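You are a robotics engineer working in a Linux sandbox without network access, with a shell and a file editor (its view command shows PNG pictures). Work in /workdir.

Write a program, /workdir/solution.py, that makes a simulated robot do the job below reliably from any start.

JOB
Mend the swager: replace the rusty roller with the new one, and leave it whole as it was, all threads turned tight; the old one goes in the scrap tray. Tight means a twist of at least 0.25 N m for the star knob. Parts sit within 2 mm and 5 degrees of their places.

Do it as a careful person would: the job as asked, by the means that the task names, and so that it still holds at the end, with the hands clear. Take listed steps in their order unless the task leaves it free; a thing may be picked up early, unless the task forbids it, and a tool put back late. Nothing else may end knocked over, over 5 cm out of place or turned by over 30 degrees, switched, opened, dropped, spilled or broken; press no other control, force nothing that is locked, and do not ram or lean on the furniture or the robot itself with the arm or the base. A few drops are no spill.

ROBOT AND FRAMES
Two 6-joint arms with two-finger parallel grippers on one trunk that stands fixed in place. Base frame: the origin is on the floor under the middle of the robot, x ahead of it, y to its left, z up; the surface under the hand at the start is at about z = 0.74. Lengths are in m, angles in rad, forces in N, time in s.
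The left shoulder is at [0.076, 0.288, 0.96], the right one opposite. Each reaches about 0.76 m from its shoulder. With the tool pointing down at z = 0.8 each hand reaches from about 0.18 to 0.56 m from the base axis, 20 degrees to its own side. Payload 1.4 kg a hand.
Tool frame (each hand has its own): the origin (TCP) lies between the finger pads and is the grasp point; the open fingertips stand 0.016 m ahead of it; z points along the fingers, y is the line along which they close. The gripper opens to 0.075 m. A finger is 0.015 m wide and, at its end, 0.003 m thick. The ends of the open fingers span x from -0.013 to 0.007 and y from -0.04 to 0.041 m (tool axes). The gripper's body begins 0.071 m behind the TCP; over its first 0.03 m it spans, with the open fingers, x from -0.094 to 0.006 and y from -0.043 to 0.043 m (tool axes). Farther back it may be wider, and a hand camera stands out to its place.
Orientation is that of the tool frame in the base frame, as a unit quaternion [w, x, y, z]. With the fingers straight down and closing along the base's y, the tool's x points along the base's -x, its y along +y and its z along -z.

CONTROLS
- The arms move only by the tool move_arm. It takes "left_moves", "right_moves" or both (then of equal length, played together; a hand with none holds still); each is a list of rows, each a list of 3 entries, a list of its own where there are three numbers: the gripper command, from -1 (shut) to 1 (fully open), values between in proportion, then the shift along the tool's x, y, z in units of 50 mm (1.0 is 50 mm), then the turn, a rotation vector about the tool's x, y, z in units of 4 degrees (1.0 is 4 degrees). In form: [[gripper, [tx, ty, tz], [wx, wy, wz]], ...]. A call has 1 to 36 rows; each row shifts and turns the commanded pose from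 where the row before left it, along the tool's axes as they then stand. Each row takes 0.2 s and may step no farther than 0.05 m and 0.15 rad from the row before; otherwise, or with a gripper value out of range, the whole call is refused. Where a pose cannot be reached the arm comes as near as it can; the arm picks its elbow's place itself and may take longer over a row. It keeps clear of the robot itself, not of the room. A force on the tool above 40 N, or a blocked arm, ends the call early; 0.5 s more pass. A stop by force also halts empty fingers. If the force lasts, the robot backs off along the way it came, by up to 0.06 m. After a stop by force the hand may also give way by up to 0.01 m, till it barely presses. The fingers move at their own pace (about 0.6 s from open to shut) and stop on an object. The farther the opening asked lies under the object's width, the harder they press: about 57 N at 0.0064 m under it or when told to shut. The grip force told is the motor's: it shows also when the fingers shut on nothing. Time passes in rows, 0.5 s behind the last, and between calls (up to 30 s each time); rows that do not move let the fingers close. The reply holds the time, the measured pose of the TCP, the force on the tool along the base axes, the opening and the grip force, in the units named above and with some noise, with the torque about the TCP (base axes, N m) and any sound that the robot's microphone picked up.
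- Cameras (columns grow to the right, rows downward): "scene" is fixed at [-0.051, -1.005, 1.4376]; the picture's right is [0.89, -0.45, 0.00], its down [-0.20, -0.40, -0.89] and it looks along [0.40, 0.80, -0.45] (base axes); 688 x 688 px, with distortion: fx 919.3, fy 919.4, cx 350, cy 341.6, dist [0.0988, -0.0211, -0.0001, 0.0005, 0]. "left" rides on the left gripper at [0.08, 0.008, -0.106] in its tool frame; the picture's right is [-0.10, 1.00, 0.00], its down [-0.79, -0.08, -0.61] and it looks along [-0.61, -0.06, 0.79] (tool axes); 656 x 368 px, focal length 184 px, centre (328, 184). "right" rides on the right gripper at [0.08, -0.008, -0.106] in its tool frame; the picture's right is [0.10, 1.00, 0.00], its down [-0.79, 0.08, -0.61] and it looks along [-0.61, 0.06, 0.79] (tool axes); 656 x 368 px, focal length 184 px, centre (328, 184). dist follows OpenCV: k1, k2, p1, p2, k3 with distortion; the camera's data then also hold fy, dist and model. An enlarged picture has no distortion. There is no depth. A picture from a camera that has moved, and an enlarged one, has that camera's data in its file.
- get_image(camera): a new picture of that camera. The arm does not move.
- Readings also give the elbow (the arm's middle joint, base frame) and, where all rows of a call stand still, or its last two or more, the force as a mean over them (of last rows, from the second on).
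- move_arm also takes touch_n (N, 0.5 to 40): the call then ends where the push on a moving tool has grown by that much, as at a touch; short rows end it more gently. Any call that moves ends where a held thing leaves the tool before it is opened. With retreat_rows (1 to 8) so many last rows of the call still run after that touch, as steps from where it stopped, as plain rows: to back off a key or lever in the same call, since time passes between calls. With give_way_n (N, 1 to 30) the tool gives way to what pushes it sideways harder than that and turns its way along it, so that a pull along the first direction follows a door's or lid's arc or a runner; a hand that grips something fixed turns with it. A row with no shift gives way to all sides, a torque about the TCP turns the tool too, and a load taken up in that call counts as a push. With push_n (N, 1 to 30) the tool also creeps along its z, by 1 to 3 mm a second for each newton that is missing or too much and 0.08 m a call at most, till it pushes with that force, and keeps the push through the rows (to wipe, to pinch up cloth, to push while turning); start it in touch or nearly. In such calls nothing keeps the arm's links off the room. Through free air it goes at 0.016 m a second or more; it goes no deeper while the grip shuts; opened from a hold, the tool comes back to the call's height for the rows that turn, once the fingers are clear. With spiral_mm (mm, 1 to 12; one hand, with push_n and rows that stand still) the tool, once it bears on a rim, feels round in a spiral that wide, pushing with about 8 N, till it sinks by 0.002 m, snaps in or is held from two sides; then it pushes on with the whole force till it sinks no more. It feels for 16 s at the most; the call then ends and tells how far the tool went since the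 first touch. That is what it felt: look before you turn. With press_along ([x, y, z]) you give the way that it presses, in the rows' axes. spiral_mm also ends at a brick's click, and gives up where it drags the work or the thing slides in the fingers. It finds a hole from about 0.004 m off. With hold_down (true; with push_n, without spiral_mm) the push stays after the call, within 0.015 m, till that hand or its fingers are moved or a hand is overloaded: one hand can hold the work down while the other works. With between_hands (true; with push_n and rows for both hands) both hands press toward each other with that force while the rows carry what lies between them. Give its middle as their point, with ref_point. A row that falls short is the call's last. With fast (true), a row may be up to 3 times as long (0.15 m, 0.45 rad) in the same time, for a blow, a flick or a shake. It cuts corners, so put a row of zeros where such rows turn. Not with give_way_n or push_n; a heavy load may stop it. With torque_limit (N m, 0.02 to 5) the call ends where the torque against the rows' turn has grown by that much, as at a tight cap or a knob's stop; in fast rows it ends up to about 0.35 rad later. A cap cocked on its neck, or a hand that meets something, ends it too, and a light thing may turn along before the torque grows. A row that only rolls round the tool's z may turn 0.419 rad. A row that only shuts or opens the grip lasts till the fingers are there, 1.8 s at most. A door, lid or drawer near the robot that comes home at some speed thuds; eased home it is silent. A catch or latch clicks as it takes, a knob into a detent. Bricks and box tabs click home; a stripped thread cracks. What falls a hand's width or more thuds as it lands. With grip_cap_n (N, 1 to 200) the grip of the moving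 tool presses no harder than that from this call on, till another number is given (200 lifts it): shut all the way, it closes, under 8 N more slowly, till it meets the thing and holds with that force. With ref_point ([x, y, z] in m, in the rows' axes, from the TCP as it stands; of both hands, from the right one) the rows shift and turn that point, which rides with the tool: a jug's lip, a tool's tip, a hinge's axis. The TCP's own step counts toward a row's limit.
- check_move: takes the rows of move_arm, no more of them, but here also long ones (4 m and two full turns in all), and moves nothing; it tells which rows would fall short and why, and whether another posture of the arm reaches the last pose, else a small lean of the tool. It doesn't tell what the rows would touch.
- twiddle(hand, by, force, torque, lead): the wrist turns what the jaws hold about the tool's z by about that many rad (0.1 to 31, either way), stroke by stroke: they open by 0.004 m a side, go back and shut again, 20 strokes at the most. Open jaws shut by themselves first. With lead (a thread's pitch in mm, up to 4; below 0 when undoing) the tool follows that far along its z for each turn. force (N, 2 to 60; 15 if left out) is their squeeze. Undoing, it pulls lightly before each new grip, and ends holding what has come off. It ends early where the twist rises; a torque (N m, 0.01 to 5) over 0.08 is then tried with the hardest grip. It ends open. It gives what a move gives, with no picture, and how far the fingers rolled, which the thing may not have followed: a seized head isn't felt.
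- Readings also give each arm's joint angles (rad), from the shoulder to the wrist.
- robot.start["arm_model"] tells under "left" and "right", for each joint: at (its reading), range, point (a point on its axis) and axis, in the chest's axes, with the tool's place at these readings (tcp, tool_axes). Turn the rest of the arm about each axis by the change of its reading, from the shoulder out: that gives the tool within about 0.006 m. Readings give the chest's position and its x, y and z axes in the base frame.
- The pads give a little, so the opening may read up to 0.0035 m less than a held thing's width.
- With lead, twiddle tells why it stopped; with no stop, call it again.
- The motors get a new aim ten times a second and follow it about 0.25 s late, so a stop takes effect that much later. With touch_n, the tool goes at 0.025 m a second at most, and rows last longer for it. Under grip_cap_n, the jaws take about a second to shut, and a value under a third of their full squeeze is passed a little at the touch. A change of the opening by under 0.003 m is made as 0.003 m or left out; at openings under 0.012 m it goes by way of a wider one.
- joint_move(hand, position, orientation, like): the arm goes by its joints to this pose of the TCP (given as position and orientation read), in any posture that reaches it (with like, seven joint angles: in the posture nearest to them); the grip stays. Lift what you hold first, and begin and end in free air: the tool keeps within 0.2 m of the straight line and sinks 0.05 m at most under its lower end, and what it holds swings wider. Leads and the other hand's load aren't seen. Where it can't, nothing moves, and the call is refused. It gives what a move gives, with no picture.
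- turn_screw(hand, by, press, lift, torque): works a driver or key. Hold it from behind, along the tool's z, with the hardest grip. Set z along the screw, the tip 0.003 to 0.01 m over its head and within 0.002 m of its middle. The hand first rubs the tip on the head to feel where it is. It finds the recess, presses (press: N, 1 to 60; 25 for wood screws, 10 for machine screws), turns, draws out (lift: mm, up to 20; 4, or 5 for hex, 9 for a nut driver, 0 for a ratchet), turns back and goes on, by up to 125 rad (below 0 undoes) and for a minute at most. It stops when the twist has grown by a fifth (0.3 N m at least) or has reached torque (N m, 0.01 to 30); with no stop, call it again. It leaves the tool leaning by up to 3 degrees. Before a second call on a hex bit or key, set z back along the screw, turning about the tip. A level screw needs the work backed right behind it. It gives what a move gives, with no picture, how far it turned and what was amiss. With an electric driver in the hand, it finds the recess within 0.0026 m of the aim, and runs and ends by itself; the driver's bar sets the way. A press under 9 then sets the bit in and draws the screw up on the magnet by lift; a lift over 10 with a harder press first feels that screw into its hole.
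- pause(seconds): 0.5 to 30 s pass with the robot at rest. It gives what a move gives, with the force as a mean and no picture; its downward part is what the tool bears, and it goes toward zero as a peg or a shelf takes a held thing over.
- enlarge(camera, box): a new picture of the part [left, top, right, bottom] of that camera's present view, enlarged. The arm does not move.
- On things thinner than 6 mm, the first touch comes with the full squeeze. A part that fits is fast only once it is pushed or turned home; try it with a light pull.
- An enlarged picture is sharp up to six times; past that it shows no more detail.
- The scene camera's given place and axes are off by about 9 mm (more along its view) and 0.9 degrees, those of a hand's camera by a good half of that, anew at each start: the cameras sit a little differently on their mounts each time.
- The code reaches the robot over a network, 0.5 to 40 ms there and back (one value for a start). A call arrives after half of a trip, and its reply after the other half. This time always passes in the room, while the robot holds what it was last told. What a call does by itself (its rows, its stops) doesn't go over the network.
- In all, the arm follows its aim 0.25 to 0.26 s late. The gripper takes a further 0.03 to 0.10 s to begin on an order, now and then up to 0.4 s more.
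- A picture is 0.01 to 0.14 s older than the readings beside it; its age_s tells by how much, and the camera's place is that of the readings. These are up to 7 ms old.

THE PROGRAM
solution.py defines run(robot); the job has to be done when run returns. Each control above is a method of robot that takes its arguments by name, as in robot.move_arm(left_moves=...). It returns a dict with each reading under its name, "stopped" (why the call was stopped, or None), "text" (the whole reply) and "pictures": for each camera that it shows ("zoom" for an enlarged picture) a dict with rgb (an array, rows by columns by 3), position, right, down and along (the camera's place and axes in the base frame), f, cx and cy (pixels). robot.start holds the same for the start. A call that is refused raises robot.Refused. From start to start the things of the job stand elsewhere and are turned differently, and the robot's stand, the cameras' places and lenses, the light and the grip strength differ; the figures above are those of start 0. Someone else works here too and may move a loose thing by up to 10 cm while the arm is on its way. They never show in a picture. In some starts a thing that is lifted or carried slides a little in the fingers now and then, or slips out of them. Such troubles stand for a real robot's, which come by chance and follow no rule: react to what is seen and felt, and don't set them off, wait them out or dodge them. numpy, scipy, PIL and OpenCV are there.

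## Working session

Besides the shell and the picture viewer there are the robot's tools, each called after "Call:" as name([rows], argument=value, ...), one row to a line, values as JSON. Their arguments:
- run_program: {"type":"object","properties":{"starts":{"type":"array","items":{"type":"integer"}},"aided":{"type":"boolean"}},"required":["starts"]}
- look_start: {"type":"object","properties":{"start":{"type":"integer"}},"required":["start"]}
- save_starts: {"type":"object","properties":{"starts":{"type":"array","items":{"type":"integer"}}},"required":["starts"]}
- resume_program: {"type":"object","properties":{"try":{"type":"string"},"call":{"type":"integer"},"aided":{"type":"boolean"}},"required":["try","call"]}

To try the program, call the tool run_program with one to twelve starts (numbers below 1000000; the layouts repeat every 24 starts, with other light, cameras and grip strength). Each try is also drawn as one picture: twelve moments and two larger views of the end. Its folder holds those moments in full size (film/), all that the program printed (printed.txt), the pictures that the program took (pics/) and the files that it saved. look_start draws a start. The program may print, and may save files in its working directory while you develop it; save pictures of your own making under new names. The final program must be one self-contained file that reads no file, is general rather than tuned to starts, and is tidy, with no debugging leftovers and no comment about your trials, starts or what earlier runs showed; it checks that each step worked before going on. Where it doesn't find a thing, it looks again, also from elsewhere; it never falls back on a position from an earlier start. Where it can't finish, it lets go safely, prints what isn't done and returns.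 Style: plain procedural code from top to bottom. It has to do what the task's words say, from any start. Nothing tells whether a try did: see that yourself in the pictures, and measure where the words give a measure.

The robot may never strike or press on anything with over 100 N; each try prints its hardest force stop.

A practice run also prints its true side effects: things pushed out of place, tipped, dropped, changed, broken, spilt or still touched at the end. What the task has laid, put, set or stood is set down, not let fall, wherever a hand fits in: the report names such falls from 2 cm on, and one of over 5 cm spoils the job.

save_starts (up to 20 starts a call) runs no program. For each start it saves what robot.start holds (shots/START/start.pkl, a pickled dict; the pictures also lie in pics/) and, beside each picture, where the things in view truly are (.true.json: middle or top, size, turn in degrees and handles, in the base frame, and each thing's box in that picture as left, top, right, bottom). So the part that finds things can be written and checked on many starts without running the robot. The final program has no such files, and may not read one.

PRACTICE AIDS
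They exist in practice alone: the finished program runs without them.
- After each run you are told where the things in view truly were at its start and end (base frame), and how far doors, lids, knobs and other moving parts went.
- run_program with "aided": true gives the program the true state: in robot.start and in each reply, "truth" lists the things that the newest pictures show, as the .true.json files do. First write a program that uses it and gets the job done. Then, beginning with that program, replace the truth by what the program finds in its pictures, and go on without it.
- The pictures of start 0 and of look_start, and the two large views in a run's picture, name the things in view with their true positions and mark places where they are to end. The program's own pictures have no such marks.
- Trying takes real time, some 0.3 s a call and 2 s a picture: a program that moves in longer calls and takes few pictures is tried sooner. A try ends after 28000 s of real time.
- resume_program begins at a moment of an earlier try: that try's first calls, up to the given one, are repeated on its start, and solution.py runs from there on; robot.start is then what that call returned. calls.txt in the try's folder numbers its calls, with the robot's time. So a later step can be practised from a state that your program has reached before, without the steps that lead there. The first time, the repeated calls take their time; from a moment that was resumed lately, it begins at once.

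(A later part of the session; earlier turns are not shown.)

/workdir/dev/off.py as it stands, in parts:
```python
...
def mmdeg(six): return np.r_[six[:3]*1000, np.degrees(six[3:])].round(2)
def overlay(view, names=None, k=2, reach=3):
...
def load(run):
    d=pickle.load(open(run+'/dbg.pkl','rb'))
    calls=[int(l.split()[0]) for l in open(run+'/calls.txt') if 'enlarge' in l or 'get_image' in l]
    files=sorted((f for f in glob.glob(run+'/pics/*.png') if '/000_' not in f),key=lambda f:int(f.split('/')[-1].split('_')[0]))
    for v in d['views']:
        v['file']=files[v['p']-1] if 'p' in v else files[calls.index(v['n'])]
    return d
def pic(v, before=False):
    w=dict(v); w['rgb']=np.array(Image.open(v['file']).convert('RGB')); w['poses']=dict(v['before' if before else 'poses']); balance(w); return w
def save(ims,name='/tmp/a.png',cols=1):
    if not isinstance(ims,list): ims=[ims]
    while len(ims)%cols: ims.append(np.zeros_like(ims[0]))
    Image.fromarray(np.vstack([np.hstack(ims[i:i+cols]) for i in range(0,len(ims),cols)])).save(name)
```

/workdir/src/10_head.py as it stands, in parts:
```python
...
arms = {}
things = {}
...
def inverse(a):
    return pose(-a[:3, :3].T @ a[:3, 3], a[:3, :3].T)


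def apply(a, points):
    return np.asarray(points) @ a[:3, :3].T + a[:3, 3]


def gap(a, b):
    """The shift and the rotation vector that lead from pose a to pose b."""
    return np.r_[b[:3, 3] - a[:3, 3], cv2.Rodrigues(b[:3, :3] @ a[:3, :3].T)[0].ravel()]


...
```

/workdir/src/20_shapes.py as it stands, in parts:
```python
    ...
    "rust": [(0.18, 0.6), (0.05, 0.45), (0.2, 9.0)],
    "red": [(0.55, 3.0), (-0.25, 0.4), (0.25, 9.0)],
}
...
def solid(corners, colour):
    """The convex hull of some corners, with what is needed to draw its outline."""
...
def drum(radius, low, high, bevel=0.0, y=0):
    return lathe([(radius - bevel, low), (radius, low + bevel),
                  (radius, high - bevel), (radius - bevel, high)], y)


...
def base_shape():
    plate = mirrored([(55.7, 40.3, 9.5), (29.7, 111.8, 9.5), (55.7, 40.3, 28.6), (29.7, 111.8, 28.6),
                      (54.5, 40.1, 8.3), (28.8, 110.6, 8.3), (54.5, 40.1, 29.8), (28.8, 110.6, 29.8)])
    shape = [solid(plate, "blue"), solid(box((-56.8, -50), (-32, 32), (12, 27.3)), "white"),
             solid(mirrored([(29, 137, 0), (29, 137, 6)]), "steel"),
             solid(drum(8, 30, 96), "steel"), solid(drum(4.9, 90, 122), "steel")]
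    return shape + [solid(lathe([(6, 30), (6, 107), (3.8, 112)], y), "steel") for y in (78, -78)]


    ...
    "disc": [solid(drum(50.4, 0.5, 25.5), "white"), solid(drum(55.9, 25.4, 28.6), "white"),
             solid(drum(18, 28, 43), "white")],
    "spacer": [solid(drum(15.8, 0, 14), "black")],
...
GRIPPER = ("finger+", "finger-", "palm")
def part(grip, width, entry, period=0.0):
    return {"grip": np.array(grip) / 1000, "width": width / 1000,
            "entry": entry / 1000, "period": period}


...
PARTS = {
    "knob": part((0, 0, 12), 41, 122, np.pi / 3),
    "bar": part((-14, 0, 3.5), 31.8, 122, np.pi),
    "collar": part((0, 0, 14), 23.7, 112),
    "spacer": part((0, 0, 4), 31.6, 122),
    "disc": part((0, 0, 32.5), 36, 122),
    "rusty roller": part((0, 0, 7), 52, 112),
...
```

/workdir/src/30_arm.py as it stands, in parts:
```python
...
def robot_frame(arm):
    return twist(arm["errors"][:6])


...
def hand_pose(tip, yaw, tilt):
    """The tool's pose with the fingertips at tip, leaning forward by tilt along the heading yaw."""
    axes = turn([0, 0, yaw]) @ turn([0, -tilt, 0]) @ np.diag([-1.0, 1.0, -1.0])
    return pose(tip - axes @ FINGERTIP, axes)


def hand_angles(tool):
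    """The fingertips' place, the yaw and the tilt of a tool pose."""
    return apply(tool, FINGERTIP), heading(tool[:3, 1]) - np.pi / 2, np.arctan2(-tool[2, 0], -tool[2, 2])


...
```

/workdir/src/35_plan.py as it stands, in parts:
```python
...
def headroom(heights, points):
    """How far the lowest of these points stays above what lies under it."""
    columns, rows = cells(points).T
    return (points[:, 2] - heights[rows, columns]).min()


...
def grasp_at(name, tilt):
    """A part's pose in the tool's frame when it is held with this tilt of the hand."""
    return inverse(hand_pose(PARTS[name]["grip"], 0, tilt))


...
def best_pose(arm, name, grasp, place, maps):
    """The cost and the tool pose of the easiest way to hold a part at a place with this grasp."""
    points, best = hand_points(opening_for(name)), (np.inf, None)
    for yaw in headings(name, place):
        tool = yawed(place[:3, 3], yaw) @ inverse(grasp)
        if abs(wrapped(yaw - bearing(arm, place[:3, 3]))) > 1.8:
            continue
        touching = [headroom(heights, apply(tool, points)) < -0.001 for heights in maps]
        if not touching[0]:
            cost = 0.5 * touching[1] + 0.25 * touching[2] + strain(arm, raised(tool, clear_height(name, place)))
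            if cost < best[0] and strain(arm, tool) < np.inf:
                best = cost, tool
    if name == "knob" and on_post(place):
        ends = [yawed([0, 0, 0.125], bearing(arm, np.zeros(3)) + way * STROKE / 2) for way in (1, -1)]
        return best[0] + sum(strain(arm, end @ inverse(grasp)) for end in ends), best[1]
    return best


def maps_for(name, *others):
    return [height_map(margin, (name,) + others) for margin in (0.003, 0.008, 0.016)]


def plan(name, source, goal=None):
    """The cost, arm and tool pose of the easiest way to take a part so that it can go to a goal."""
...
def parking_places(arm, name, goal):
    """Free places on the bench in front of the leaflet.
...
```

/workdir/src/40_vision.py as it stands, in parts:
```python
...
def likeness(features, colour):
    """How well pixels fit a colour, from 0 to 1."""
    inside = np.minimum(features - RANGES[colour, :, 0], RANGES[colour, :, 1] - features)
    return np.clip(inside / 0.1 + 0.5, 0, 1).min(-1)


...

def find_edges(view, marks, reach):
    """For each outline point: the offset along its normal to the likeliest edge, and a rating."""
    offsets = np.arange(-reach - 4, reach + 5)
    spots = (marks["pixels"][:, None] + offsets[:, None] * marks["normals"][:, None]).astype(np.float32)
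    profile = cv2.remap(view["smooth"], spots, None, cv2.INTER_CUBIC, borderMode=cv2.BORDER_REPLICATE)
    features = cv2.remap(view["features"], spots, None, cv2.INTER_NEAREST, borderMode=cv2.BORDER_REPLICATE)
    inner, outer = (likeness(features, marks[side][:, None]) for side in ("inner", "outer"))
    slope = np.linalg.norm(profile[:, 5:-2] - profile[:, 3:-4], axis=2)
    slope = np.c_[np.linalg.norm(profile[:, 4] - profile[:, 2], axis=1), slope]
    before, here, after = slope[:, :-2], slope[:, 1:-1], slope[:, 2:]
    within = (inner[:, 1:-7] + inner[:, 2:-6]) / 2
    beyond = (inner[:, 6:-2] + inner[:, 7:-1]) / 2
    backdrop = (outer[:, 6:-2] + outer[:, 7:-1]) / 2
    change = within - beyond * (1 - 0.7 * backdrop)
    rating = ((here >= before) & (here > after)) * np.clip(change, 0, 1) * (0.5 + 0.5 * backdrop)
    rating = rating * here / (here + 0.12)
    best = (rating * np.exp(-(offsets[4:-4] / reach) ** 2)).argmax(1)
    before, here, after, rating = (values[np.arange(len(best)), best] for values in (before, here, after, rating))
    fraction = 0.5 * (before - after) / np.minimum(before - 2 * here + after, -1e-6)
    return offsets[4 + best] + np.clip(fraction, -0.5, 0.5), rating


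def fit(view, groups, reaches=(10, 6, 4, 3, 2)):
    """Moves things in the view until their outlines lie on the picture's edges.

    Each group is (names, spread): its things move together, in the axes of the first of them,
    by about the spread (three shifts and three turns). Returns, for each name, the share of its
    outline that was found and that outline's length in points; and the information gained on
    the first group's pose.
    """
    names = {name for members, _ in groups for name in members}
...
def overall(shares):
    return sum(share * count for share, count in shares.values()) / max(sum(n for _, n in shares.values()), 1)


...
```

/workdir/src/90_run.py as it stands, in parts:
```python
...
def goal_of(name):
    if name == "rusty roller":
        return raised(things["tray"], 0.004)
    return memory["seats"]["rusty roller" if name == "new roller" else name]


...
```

View /workdir/runs/015_start1/film.png

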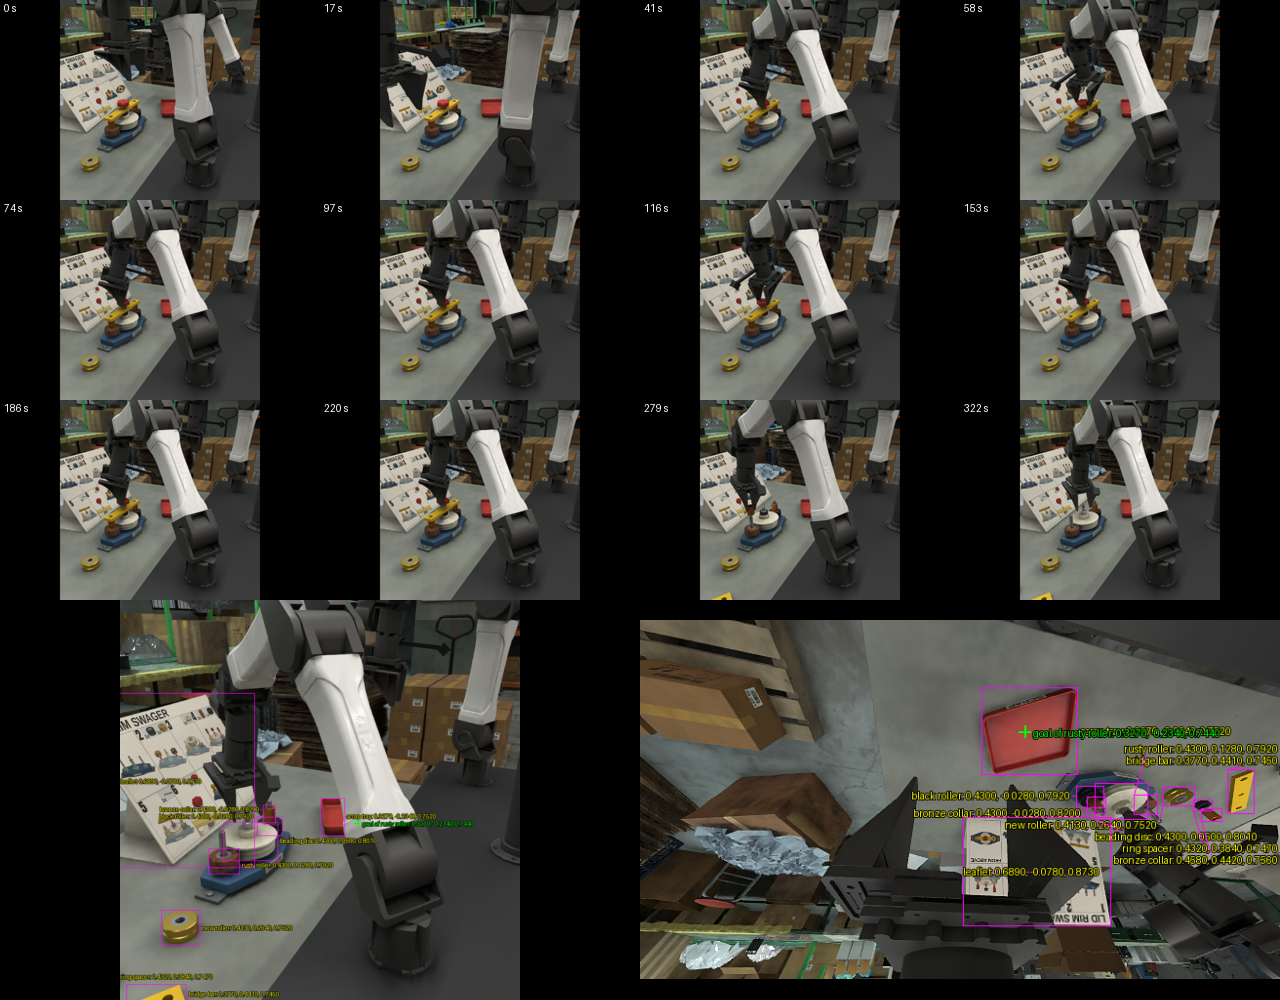

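```bash
cd /workdir/dev && cat > /tmp/q.py <<'E'
from off import *
for k in (1,2):
    d=load('../runs/015_start%d'%k)
    print([ (c[2]['left_width'],c[2]['left_grasp_force']) for c in d['calls'][-5:]])
ims=[]
for k in (1,2,5):
    d=load('../runs/015_start%d'%k)
    vs=[v for v in d['views'] if v['groups'] and v['groups'][0][0][0]=='knob']
    n=[v['n'] for v in vs]; print(n)
    last={v['n']:v for v in vs}
    for v in last.values(): ims.append(overlay(pic(v),{'knob','finger+','finger-'},1))
save(ims,cols=3)
E
PYTHONPATH=. python /tmp/q.py
```

```text
Traceback (most recent call last):
  File "/tmp/q.py", line 1, in <module>
    from off import *
  File "/workdir/dev/off.py", line 3, in <module>
    import numpy as np, cv2
ModuleNotFoundError: No module named 'cv2'
```

View /tmp/a.png

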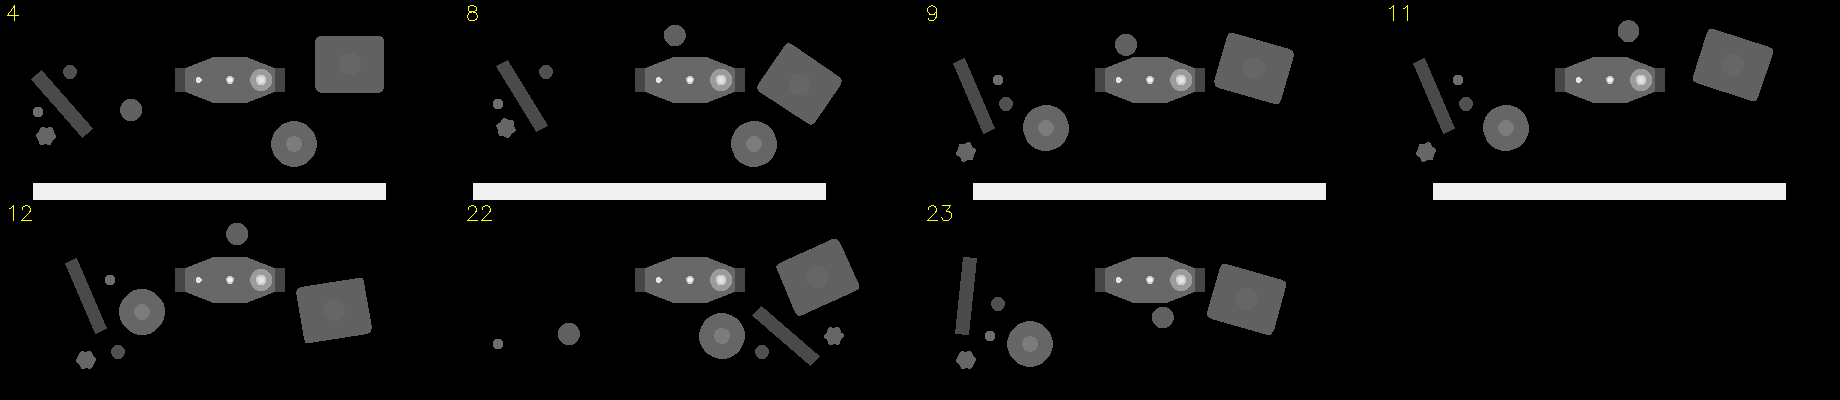

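```bash
cd /workdir/dev && cp /tmp/q.py q.py && python q.py
```

```text
[(0.0517, 0.1), (0.0517, 0.0), (0.0395, 51.6), (0.0525, 0.0), (0.0525, 0.1)]
[(0.0518, 0.0), (0.0518, 0.1), (0.0394, 55.0), (0.0522, 0.0), (0.0522, 0.1)]
[23, 23, 23, 120, 127, 127, 127]
[25, 25, 25, 122, 122, 129, 129, 129]
[28, 28, 28, 124, 124, 131, 131, 131]
```

View /tmp/a.png

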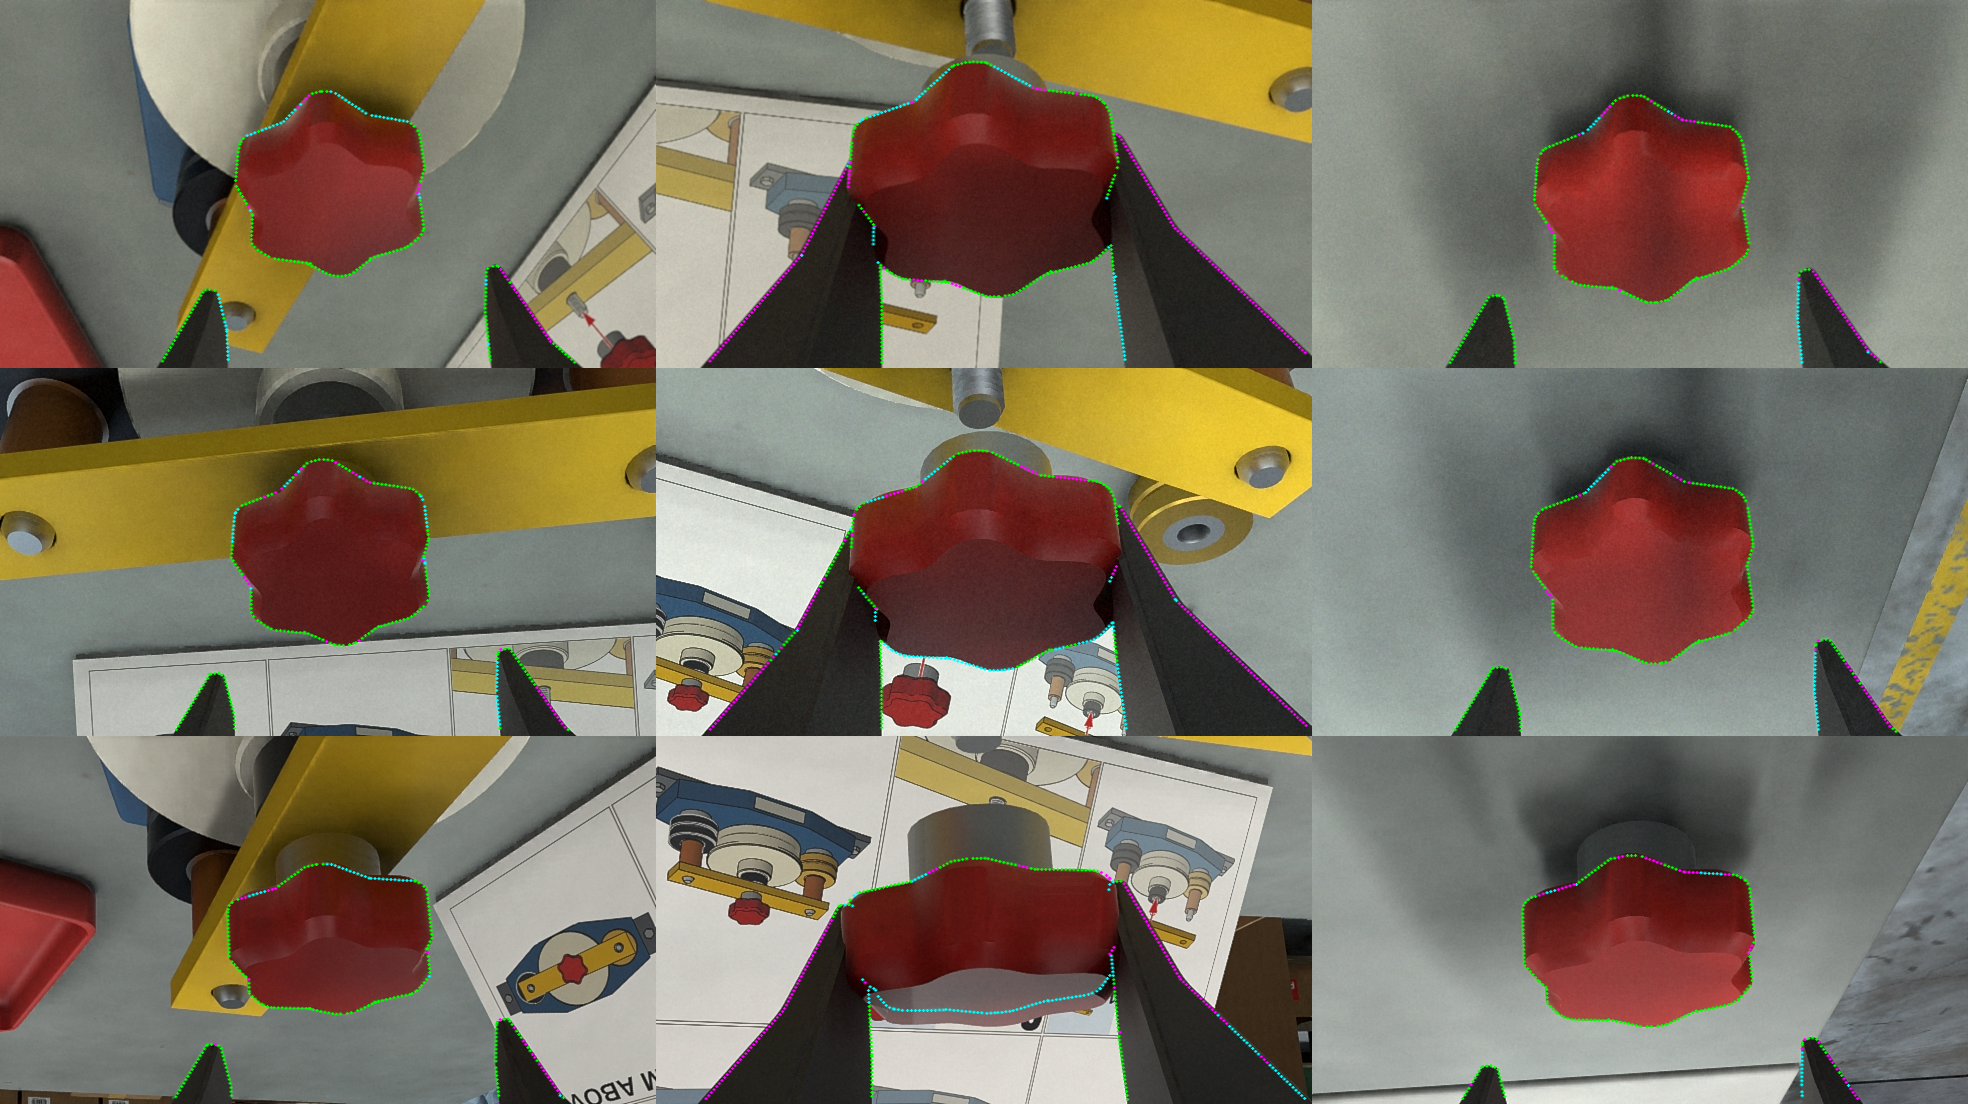

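```bash
cd /workdir/dev && cat > q.py <<'E'
from off import *
ims=[]
for k,ns in ((1,(174,159)),(2,(179,164))):
    d=load('../runs/015_start%d'%k)
    last={v['n']:v for v in d['views']}
    for n in ns: ims.append(overlay(pic(last[n]),None,1.5))
save(ims,cols=2)
E
python q.py
```

```text
(no output)
```

View /tmp/a.png

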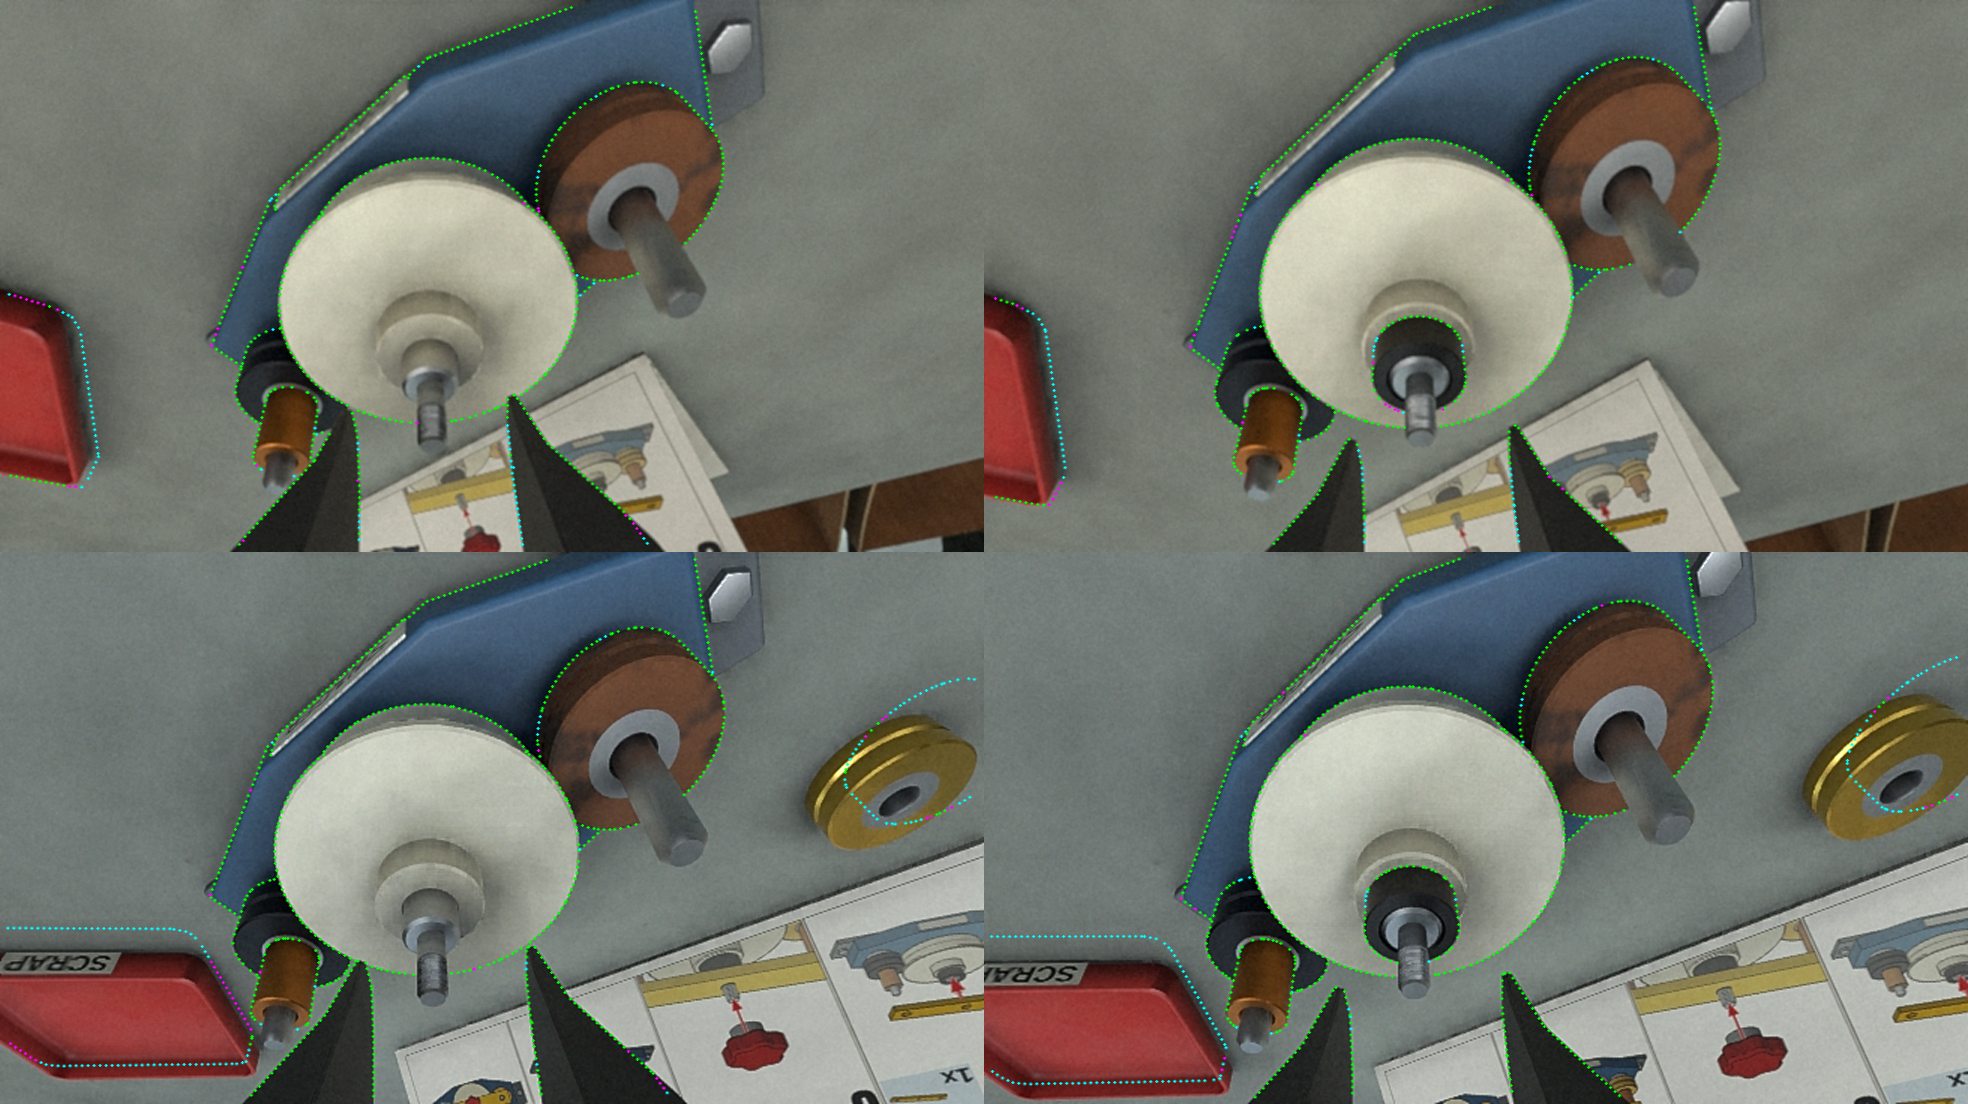

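```bash
cd /workdir/dev && cat >> off.py <<'E'
def state(run,call=None):
    d=pickle.load(open(run+'/dbg.pkl','rb')); s=pickle.loads(d['state'] if call is None else d['marks'][call][1])
    arms.clear(); arms.update(s['arms'])
    for k in ('things','mounted','memory'): globals()[k].clear(); globals()[k].update(s[k])
    return s
E
cat > q.py <<'E'
from off import *
s=state('../runs/015_start5'); arm=arms['left']
print(arm['errors'], robot_frame(arm)[:3,3], {k:(v[:3,3]*1000).round() for k,v in things.items()})
name='bar'; goal=goal_of(name); places=parking_places(arm,name,goal); print(len(places))
maps=maps_for(name)
cs=[best_pose(arm,name,arm['grasp'],p,maps) for p in places]
print(np.sort([c for c,_ in cs])[:20])
for c,t in sorted(cs,key=lambda x:x[0])[:5]: print(c,None if t is None else (hand_angles(t),plan(name,t@arm['grasp'],goal)[:1]))
print(arm['grasp'])
E
python q.py
```

```text
[-0.49  0.   -0.74  0.   -0.   -0.01 -0.01 -0.01 -0.   -0.02  0.01 -0.03  0.   -0.02 -0.01 -0.06 -0.11 -0.    0.    0.   -0.    0.   -0.    0.  ] [-0.49  0.   -0.74] {'black roller': array([  0., -78.,  40.]), 'far collar': array([  0., -78.,  64.]), 'rusty roller': array([ 0., 78., 40.]), 'collar': array([ 0., 78., 64.]), 'disc': array([ 0.,  0., 40.]), 'spacer': array([ 0.,  0., 83.]), 'base': array([0., 0., 0.]), 'tray': array([-106., -283.,  -11.]), 'new roller': array([ 72., 169.,  -1.]), 'knob': array([-199.,  460.,    2.])}
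652
[inf inf inf inf inf inf inf inf inf inf inf inf inf inf inf inf inf inf inf inf]
inf None
inf None
inf None
inf None
inf None
[[-0.83 -0.   -0.56 -0.01]
 [ 0.    1.   -0.01 -0.  ]
 [ 0.56 -0.01 -0.83  0.02]
 [ 0.    0.    0.    1.  ]]
```

```bash
cd /workdir/dev && cat > q.py <<'E'
from off import *
ims=[]
for k,ns in ((1,(150,157,165,172,17,20)),(2,(155,162,19))):
    d=load('../runs/015_start%d'%k)
    last={v['n']:v for v in d['views']}
    for n in ns: ims.append(overlay(pic(last[n]),set(last[n]['poses'])-set(GRIPPER),1))
save(ims,cols=3)
E
python q.py
```

```text
(no output)
```

View /tmp/a.png

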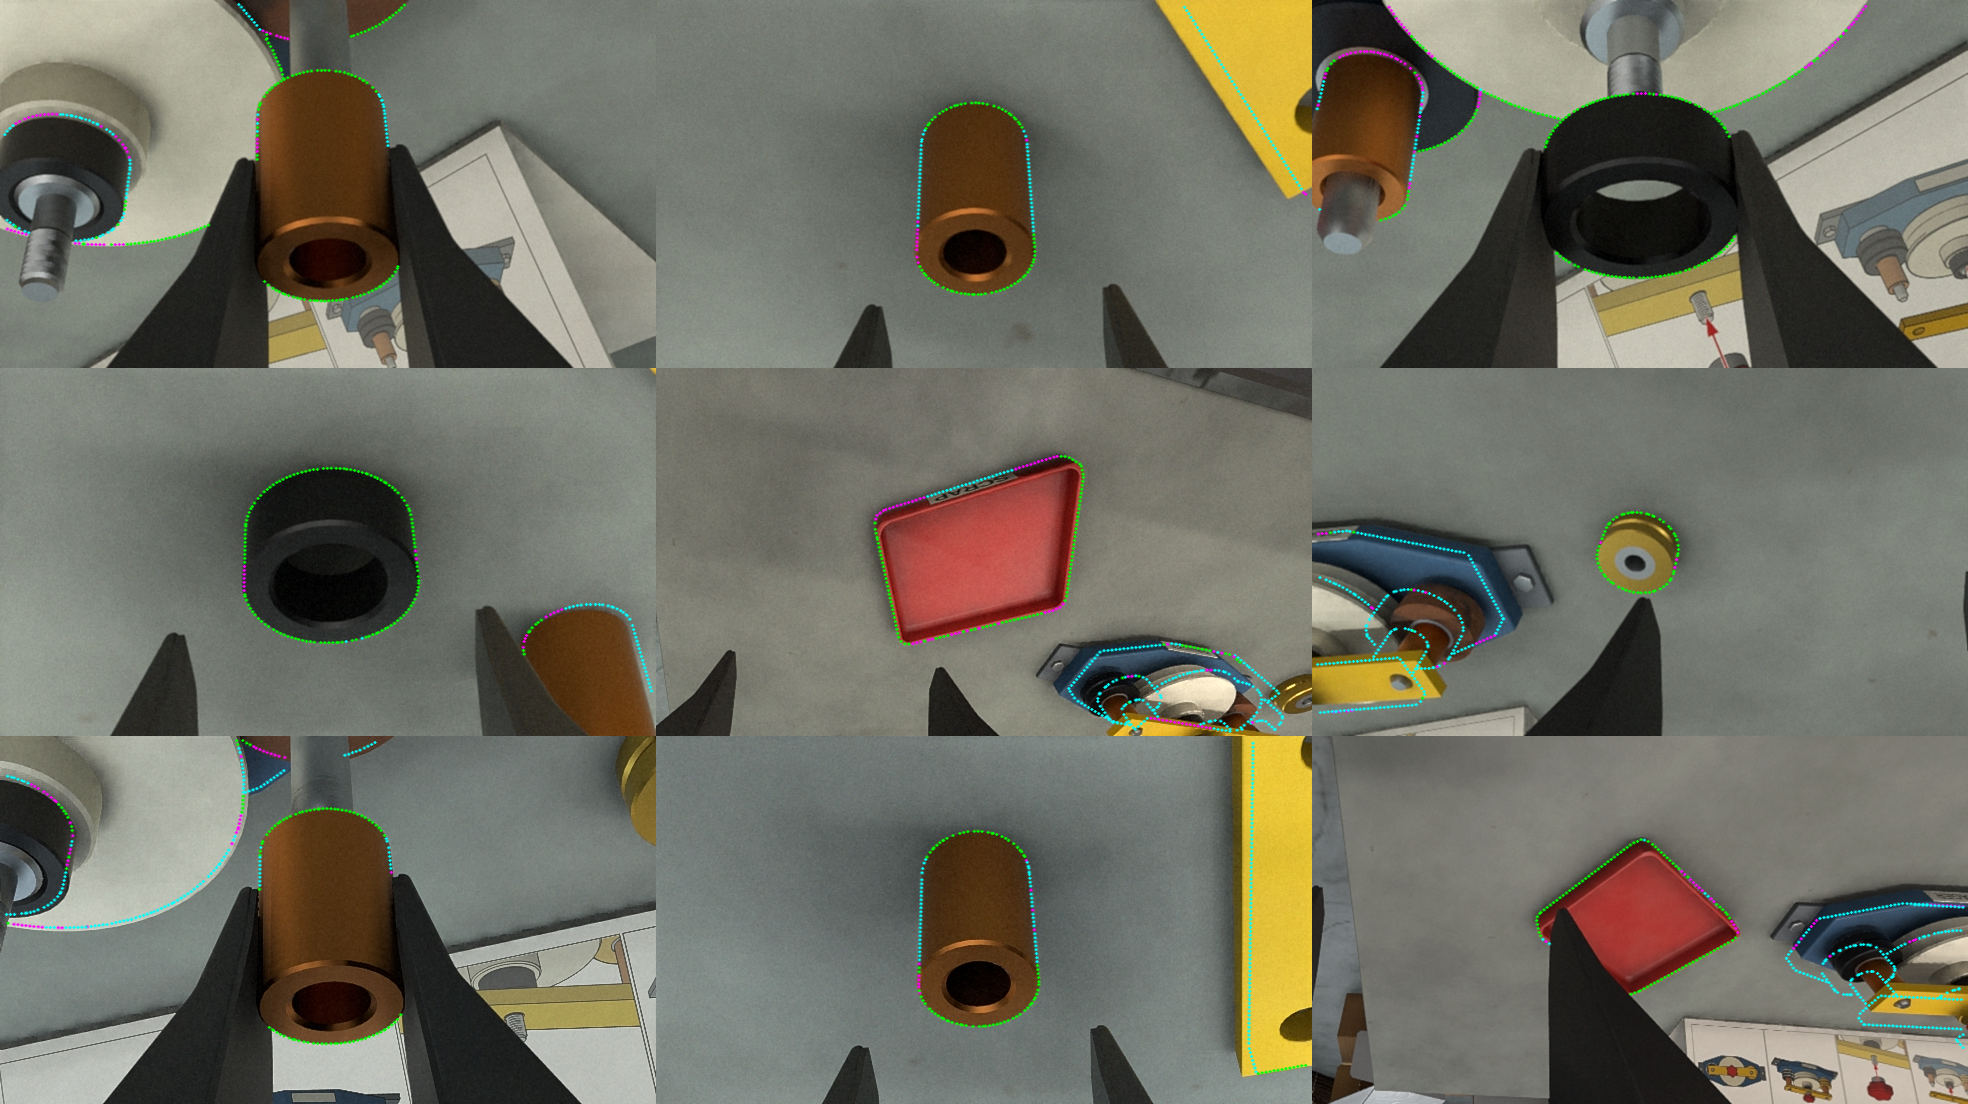

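```bash
cd /workdir && python - <<'E'
p='src/40_vision.py'; s=open(p).read()
a=s.index('def find_edges'); b=s.index('def fit(')
s=s[:a]+'''def find_edges(view, marks, reach):
    """For each outline point: the offset along its normal to the likeliest edge, and a rating.

    A glossy thing turns grey toward its outline, so its colour also counts a little way in.
    """
    steps = np.arange(-reach - 9, reach + 4)
    spots = (marks["pixels"][:, None] + steps[:, None] * marks["normals"][:, None]).astype(np.float32)
    profile = cv2.remap(view["smooth"], spots, None, cv2.INTER_CUBIC, borderMode=cv2.BORDER_REPLICATE)
    features = cv2.remap(view["features"], spots, None, cv2.INTER_NEAREST, borderMode=cv2.BORDER_REPLICATE)
    inner, outer = (likeness(features, marks[side][:, None]) for side in ("inner", "outer"))
    at = np.arange(2 * reach + 1) + 9
    before, here, after = (np.linalg.norm(profile[:, at + k + 1] - profile[:, at + k - 1], axis=2) for k in (-1, 0, 1))
    within = np.maximum(0.5 * (inner[:, at - 3] + inner[:, at - 2]), 0.25 * (inner[:, at - 9] + inner[:, at - 6]))
    beyond = (inner[:, at + 2] + inner[:, at + 3]) / 2
    backdrop = (outer[:, at + 2] + outer[:, at + 3]) / 2
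    change = within - beyond * (1 - 0.7 * backdrop)
    rating = ((here >= before) & (here > after)) * np.clip(change, 0, 1) * (0.5 + 0.5 * backdrop)
    rating = rating * here / (here + 0.12)
    best = (rating * np.exp(-(steps[at] / reach) ** 2)).argmax(1)
    before, here, after, rating = (values[np.arange(len(best)), best] for values in (before, here, after, rating))
    fraction = 0.5 * (before - after) / np.minimum(before - 2 * here + after, -1e-6)
    return steps[at][best] + np.clip(fraction, -0.5, 0.5), rating


'''+s[b:]
open(p,'w').write(s)
E
grep -A8 '"scrap tray"' shots/1/*scene*.true.json shots/1/pics/*scene*.true.json 2>/dev/null | tr -d ' \n' | cut -c1-900; echo
cd dev; cat > q.py <<'E'
from off import *
for k,n,pts in ((2,122,[(330,280),(400,270),(260,280)]),(5,124,[(330,270),(400,265),(260,275),(330,180)]),(1,23,[(340,100),(400,125),(300,110)])):
    d=load('../runs/015_start%d'%k); v=pic({v['n']:v for v in d['views']}[n])
    print([v['features'][y,x].round(2).tolist() for x,y in pts])
for k in (1,2,5):
    d=load('../runs/015_start%d'%k)
    for v in {v['n']:v for v in d['views'] if v['groups']}.values():
        w=pic(v); name=v['groups'][0][0][0]
        sh=fit(w,v['groups'],(4,3,2))[0]
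        print(k,v['n'],name,mmdeg(gap(v['poses'][name],w['poses'][name])),'%.2f'%overall(sh))
E
python q.py
```

```text
shots/1/pics/000_scene.true.json:{"time_s":0.0,"things":[{"name":"newroller","centre":[0.413,0.264,0.752],"size":[0.052,0.052,0.024],"yaw":-156.0,"tilt":0,"foot_top_z":[0.74,0.764],"box":[71,533,137,593]},{"name":"blackroller","centre":[0.43,-0.028,0.792],"size":[0.052,0.052,0.024],"yaw":-90.0,"tilt":0,"foot_top_z":[0.78,0.804],"box":[236,373,279,405]},{"name":"beadingdisc","centre":[0.43,0.05,0.801],"size":[0.112,0.112,0.043],"yaw":-90.0,"tilt":0,"foot_top_z":[0.78,0.823],"box":[188,382,271,448]},{"name":"ringspacer","centre":[0.43,0.05,0.83],"size":[0.032,0.032,0.014],"yaw":-90.0,"tilt":0,"foot_top_z":[0.823,0.837],"box":[211,381,234,398]},{"name":"bronzecollar","centre":[0.43,0.128,0.82],"size":[0.024,0.024,0.033],"yaw":-90.0,"tilt":0,"foot_top_z":[0.804,0.837],"box":[164,413,191,444]},{"name":"bronzecollar","centre":[0.43,-0.028,0.82],"size":[0.024,0.024,0.033],"yaw":-90.0,"tilt":0,"

[[0.5400000214576721, -0.07999999821186066, 0.6399999856948853], [0.5400000214576721, -0.07000000029802322, 0.550000011920929], [0.4300000071525574, -0.05000000074505806, 0.5899999737739563]]
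[[0.1599999964237213, -0.019999999552965164, 0.6399999856948853], [0.20000000298023224, -0.019999999552965164, 0.6200000047683716], [0.10999999940395355, -0.029999999329447746, 0.6299999952316284], [1.2200000286102295, 0.12999999523162842, 0.5]]
[[0.699999988079071, 1.3700000047683716, 1.0099999904632568], [0.8600000143051147, 1.3899999856948853, 0.8899999856948853], [0.46000000834465027, 0.07000000029802322, 1.1100000143051147]]
1 3 palm [ 0.01 -0.    0.    0.   -0.01  0.01] 0.89
1 6 palm [-0.11 -0.05  0.    0.08  0.24 -0.11] 0.91
1 9 base [ 0.01  0.02 -0.01  0.02  0.    0.  ] 0.97
1 13 base [-0.02 -0.01 -0.02  0.04 -0.1  -0.02] 0.92
1 17 tray [ 0.85 -0.1   1.59  1.14  0.21 -0.52] 0.76
1 20 new roller [-0.29 -0.18  1.05  0.02  0.05  0.05] 0.95
1 22 base [-0.04  0.06  0.02 -0.02 -0.02 -0.04] 0.82
1 23 knob [ 0.01  0.01  0.09 -0.13  0.09 -0.02] 0.83
1 120 knob [ 0.   -0.   -0.15  0.1   0.18 -0.13] 0.73
1 127 knob [ 0.02  0.03  0.12 -0.26  0.1   0.  ] 0.90
1 129 base [-0.01 -0.   -0.02 -0.01 -0.01  0.01] 0.92
1 136 bar [-0.01 -0.01  0.02 -0.01 -0.04 -0.06] 0.99
1 143 bar [ 0.02  0.05 -0.05 -0.02  0.07  0.09] 0.99
1 145 base [-0.03 -0.05  0.09 -0.03 -0.04 -0.01] 0.89
1 150 collar [-0.07 -0.03  0.05  0.22 -0.1  -0.13] 0.88
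1 157 collar [ 0.08  0.17 -0.45 -0.47  0.16  0.21] 0.98
1 159 base [-0.03 -0.01  0.01  0.05  0.    0.02] 0.94
1 165 spacer [-0.01 -0.01  0.17 -0.11 -0.01 -0.02] 0.94
1 172 spacer [ 0.01  0.02 -0.39  0.59  0.09  0.17] 0.97
1 174 base [-0.05  0.02 -0.03  0.08  0.02  0.01] 0.95
2 3 palm [ 0.08  0.04 -0.1  -0.04 -0.18  0.08] 0.92
2 6 palm [-0.02  0.08  0.07 -0.16  0.07 -0.01] 0.96
2 11 base [ 0.01 -0.    0.01  0.02  0.01  0.01] 0.88
2 15 base [ 0.01  0.01 -0.08  0.07  0.02 -0.02] 0.90
2 19 tray [ 0.01 -0.15 -0.16  0.2  -0.   -0.14] 0.86
2 22 new roller [-0.31  0.05  3.34  0.38  0.04  0.05] 0.96
2 24 base [-0.02 -0.01  0.02 -0.01  0.01  0.01] 0.94
2 25 knob [-0.01  0.01  0.22 -0.25  0.14 -0.07] 0.91
2 122 knob [ 0.01  0.02  0.02 -0.04  0.05  0.08] 0.51
2 129 knob [ 0.05  0.01  0.31 -0.4   0.2   0.07] 0.91
2 131 base [-0.   -0.01 -0.01 -0.01 -0.    0.  ] 0.95
2 138 bar [-0.01 -0.    0.01 -0.01 -0.02 -0.02] 1.00
2 145 bar [ 0.02  0.01 -0.02  0.01  0.08  0.12] 1.00
2 147 base [-0.01 -0.02  0.05 -0.05  0.01  0.02] 0.93
2 155 collar [-0.07 -0.06 -0.02  0.5  -0.07 -0.07] 0.93
2 162 collar [ 0.11  0.19 -0.44 -0.57  0.18  0.24] 0.99
2 164 base [-0.03  0.01  0.    0.03  0.    0.02] 0.97
2 170 spacer [ 0.01  0.   -0.03  0.03  0.04  0.05] 0.93
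2 177 spacer [-0.    0.03 -0.23  0.32  0.02  0.05] 0.94
2 179 base [-0.03  0.03 -0.02  0.03 -0.    0.01] 0.97
5 3 palm [ 0.04  0.02 -0.06 -0.02 -0.1   0.04] 0.89
5 6 palm [-0.05 -0.02 -0.06  0.07  0.21 -0.03] 0.86
5 9 base [-0.01  0.   -0.04  0.03  0.   -0.  ] 0.90
5 13 base [-0.02 -0.04  0.01  0.06 -0.02 -0.  ] 0.90
5 17 tray [ 0.11 -0.31  0.56  0.16 -0.26 -0.17] 0.77
5 22 new roller [-1.65 -3.02 -2.74 -0.   -0.   -0.  ] 0.22
5 25 new roller [ 0.13 -0.09  0.48 -0.02 -0.02 -0.03] 0.98
5 27 base [-0.02  0.    0.05  0.    0.02  0.03] 0.91
5 28 knob [ 0.02 -0.01  0.02 -0.07  0.05  0.04] 0.77
5 124 knob [-0.07 -0.11  1.93 -0.37  0.38 -0.06] 0.48
5 131 knob [ 0.05 -0.02  0.12 -0.15  0.08  0.13] 0.78
5 133 base [ 0.01 -0.01 -0.01  0.    0.02  0.03] 0.94
5 142 bar [ 0.01  0.   -0.    0.    0.01  0.01] 0.90
```

```bash
cd /workdir && python - <<'E'
import json,re
j=json.load(open('shots/1/pics/000_scene.true.json'))
for t in j['things']: print(t['name'],t.get('size'),t.get('foot_top_z'))
def sub(p,a,b,n=1):
    s=open(p).read(); assert s.count(a)>=1,(p,a); open(p,'w').write(s.replace(a,b) if n==0 else s.replace(a,b,n))
p='src/20_shapes.py'
sub(p,'"red": [(0.55, 3.0), (-0.25, 0.4), (0.25, 9.0)]','"red": [(0.18, 3.0), (-0.25, 0.25), (0.2, 9.0)]')
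sub(p,'solid(drum(8, 30, 96), "steel")','solid(drum(10, 30, 97), "steel")')
sub(p,'drum(18, 28, 43)','drum(20, 28, 43)')
sub(p,'"disc": part((0, 0, 32.5), 36, 122)','"disc": part((0, 0, 32.5), 40, 122)')
sub(p,'"bar": part((-14, 0, 3.5)','"bar": part((-14, 0, 3)')
p='src/35_plan.py'
sub(p,'''    return inverse(hand_pose(PARTS[name]["grip"], 0, tilt))''','''    return inverse(hand_pose(PARTS[name]["grip"] + [0, 0, 0.004 * np.sin(tilt)], 0, tilt))''')
sub(p,'''        touching = [headroom(heights, apply(tool, points)) < -0.001 for heights in maps]
''','''        hand = np.maximum(apply(tool, points), [-1, -1, 0])
        touching = [headroom(heights, hand) < -0.001 for heights in maps]
''')
E
cat > /tmp/sub.py <<'E'
def sub(p,a,b):
    p='/workdir/src/'+p if not p.startswith(('/','dev','src')) else p
    s=open(p).read(); assert s.count(a)==1,(p,s.count(a),a); open(p,'w').write(s.replace(a,b))
def cut(p,a,b,new):
    p='/workdir/src/'+p if not p.startswith(('/','dev','src')) else p
    s=open(p).read(); i=s.index(a); j=len(s) if b is None else s.index(b,i+1); open(p,'w').write(s[:i]+new+s[j:])
E
cp /tmp/sub.py dev/sub.py; cd dev; cat > q.py <<'E'
from off import *
ims=[]
for k,n in ((1,17),(2,19),(5,17)):
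    d=load('../runs/015_start%d'%k); v={v['n']:v for v in d['views']}[n]; w=pic(v)
    ims.append(overlay(w,{'tray'},3)[:,500:1700])
save(ims[:2],cols=2)
E
python q.py
```

```text
new roller [0.052, 0.052, 0.024] [0.74, 0.764]
black roller [0.052, 0.052, 0.024] [0.78, 0.804]
beading disc [0.112, 0.112, 0.043] [0.78, 0.823]
ring spacer [0.032, 0.032, 0.014] [0.823, 0.837]
bronze collar [0.024, 0.024, 0.033] [0.804, 0.837]
bronze collar [0.024, 0.024, 0.033] [0.804, 0.837]
bridge bar [0.192, 0.032, 0.01] [0.838, 0.848]
star knob [0.042, 0.048, 0.028] [0.848, 0.876]
rusty roller [0.052, 0.052, 0.024] [0.78, 0.804]
scrap tray [0.154, 0.124] None
scrap tray [0.17, 0.14, 0.025] [0.74, 0.765]
leaflet [0.42, 0.193, 0.265] [0.74, 1.005]
```

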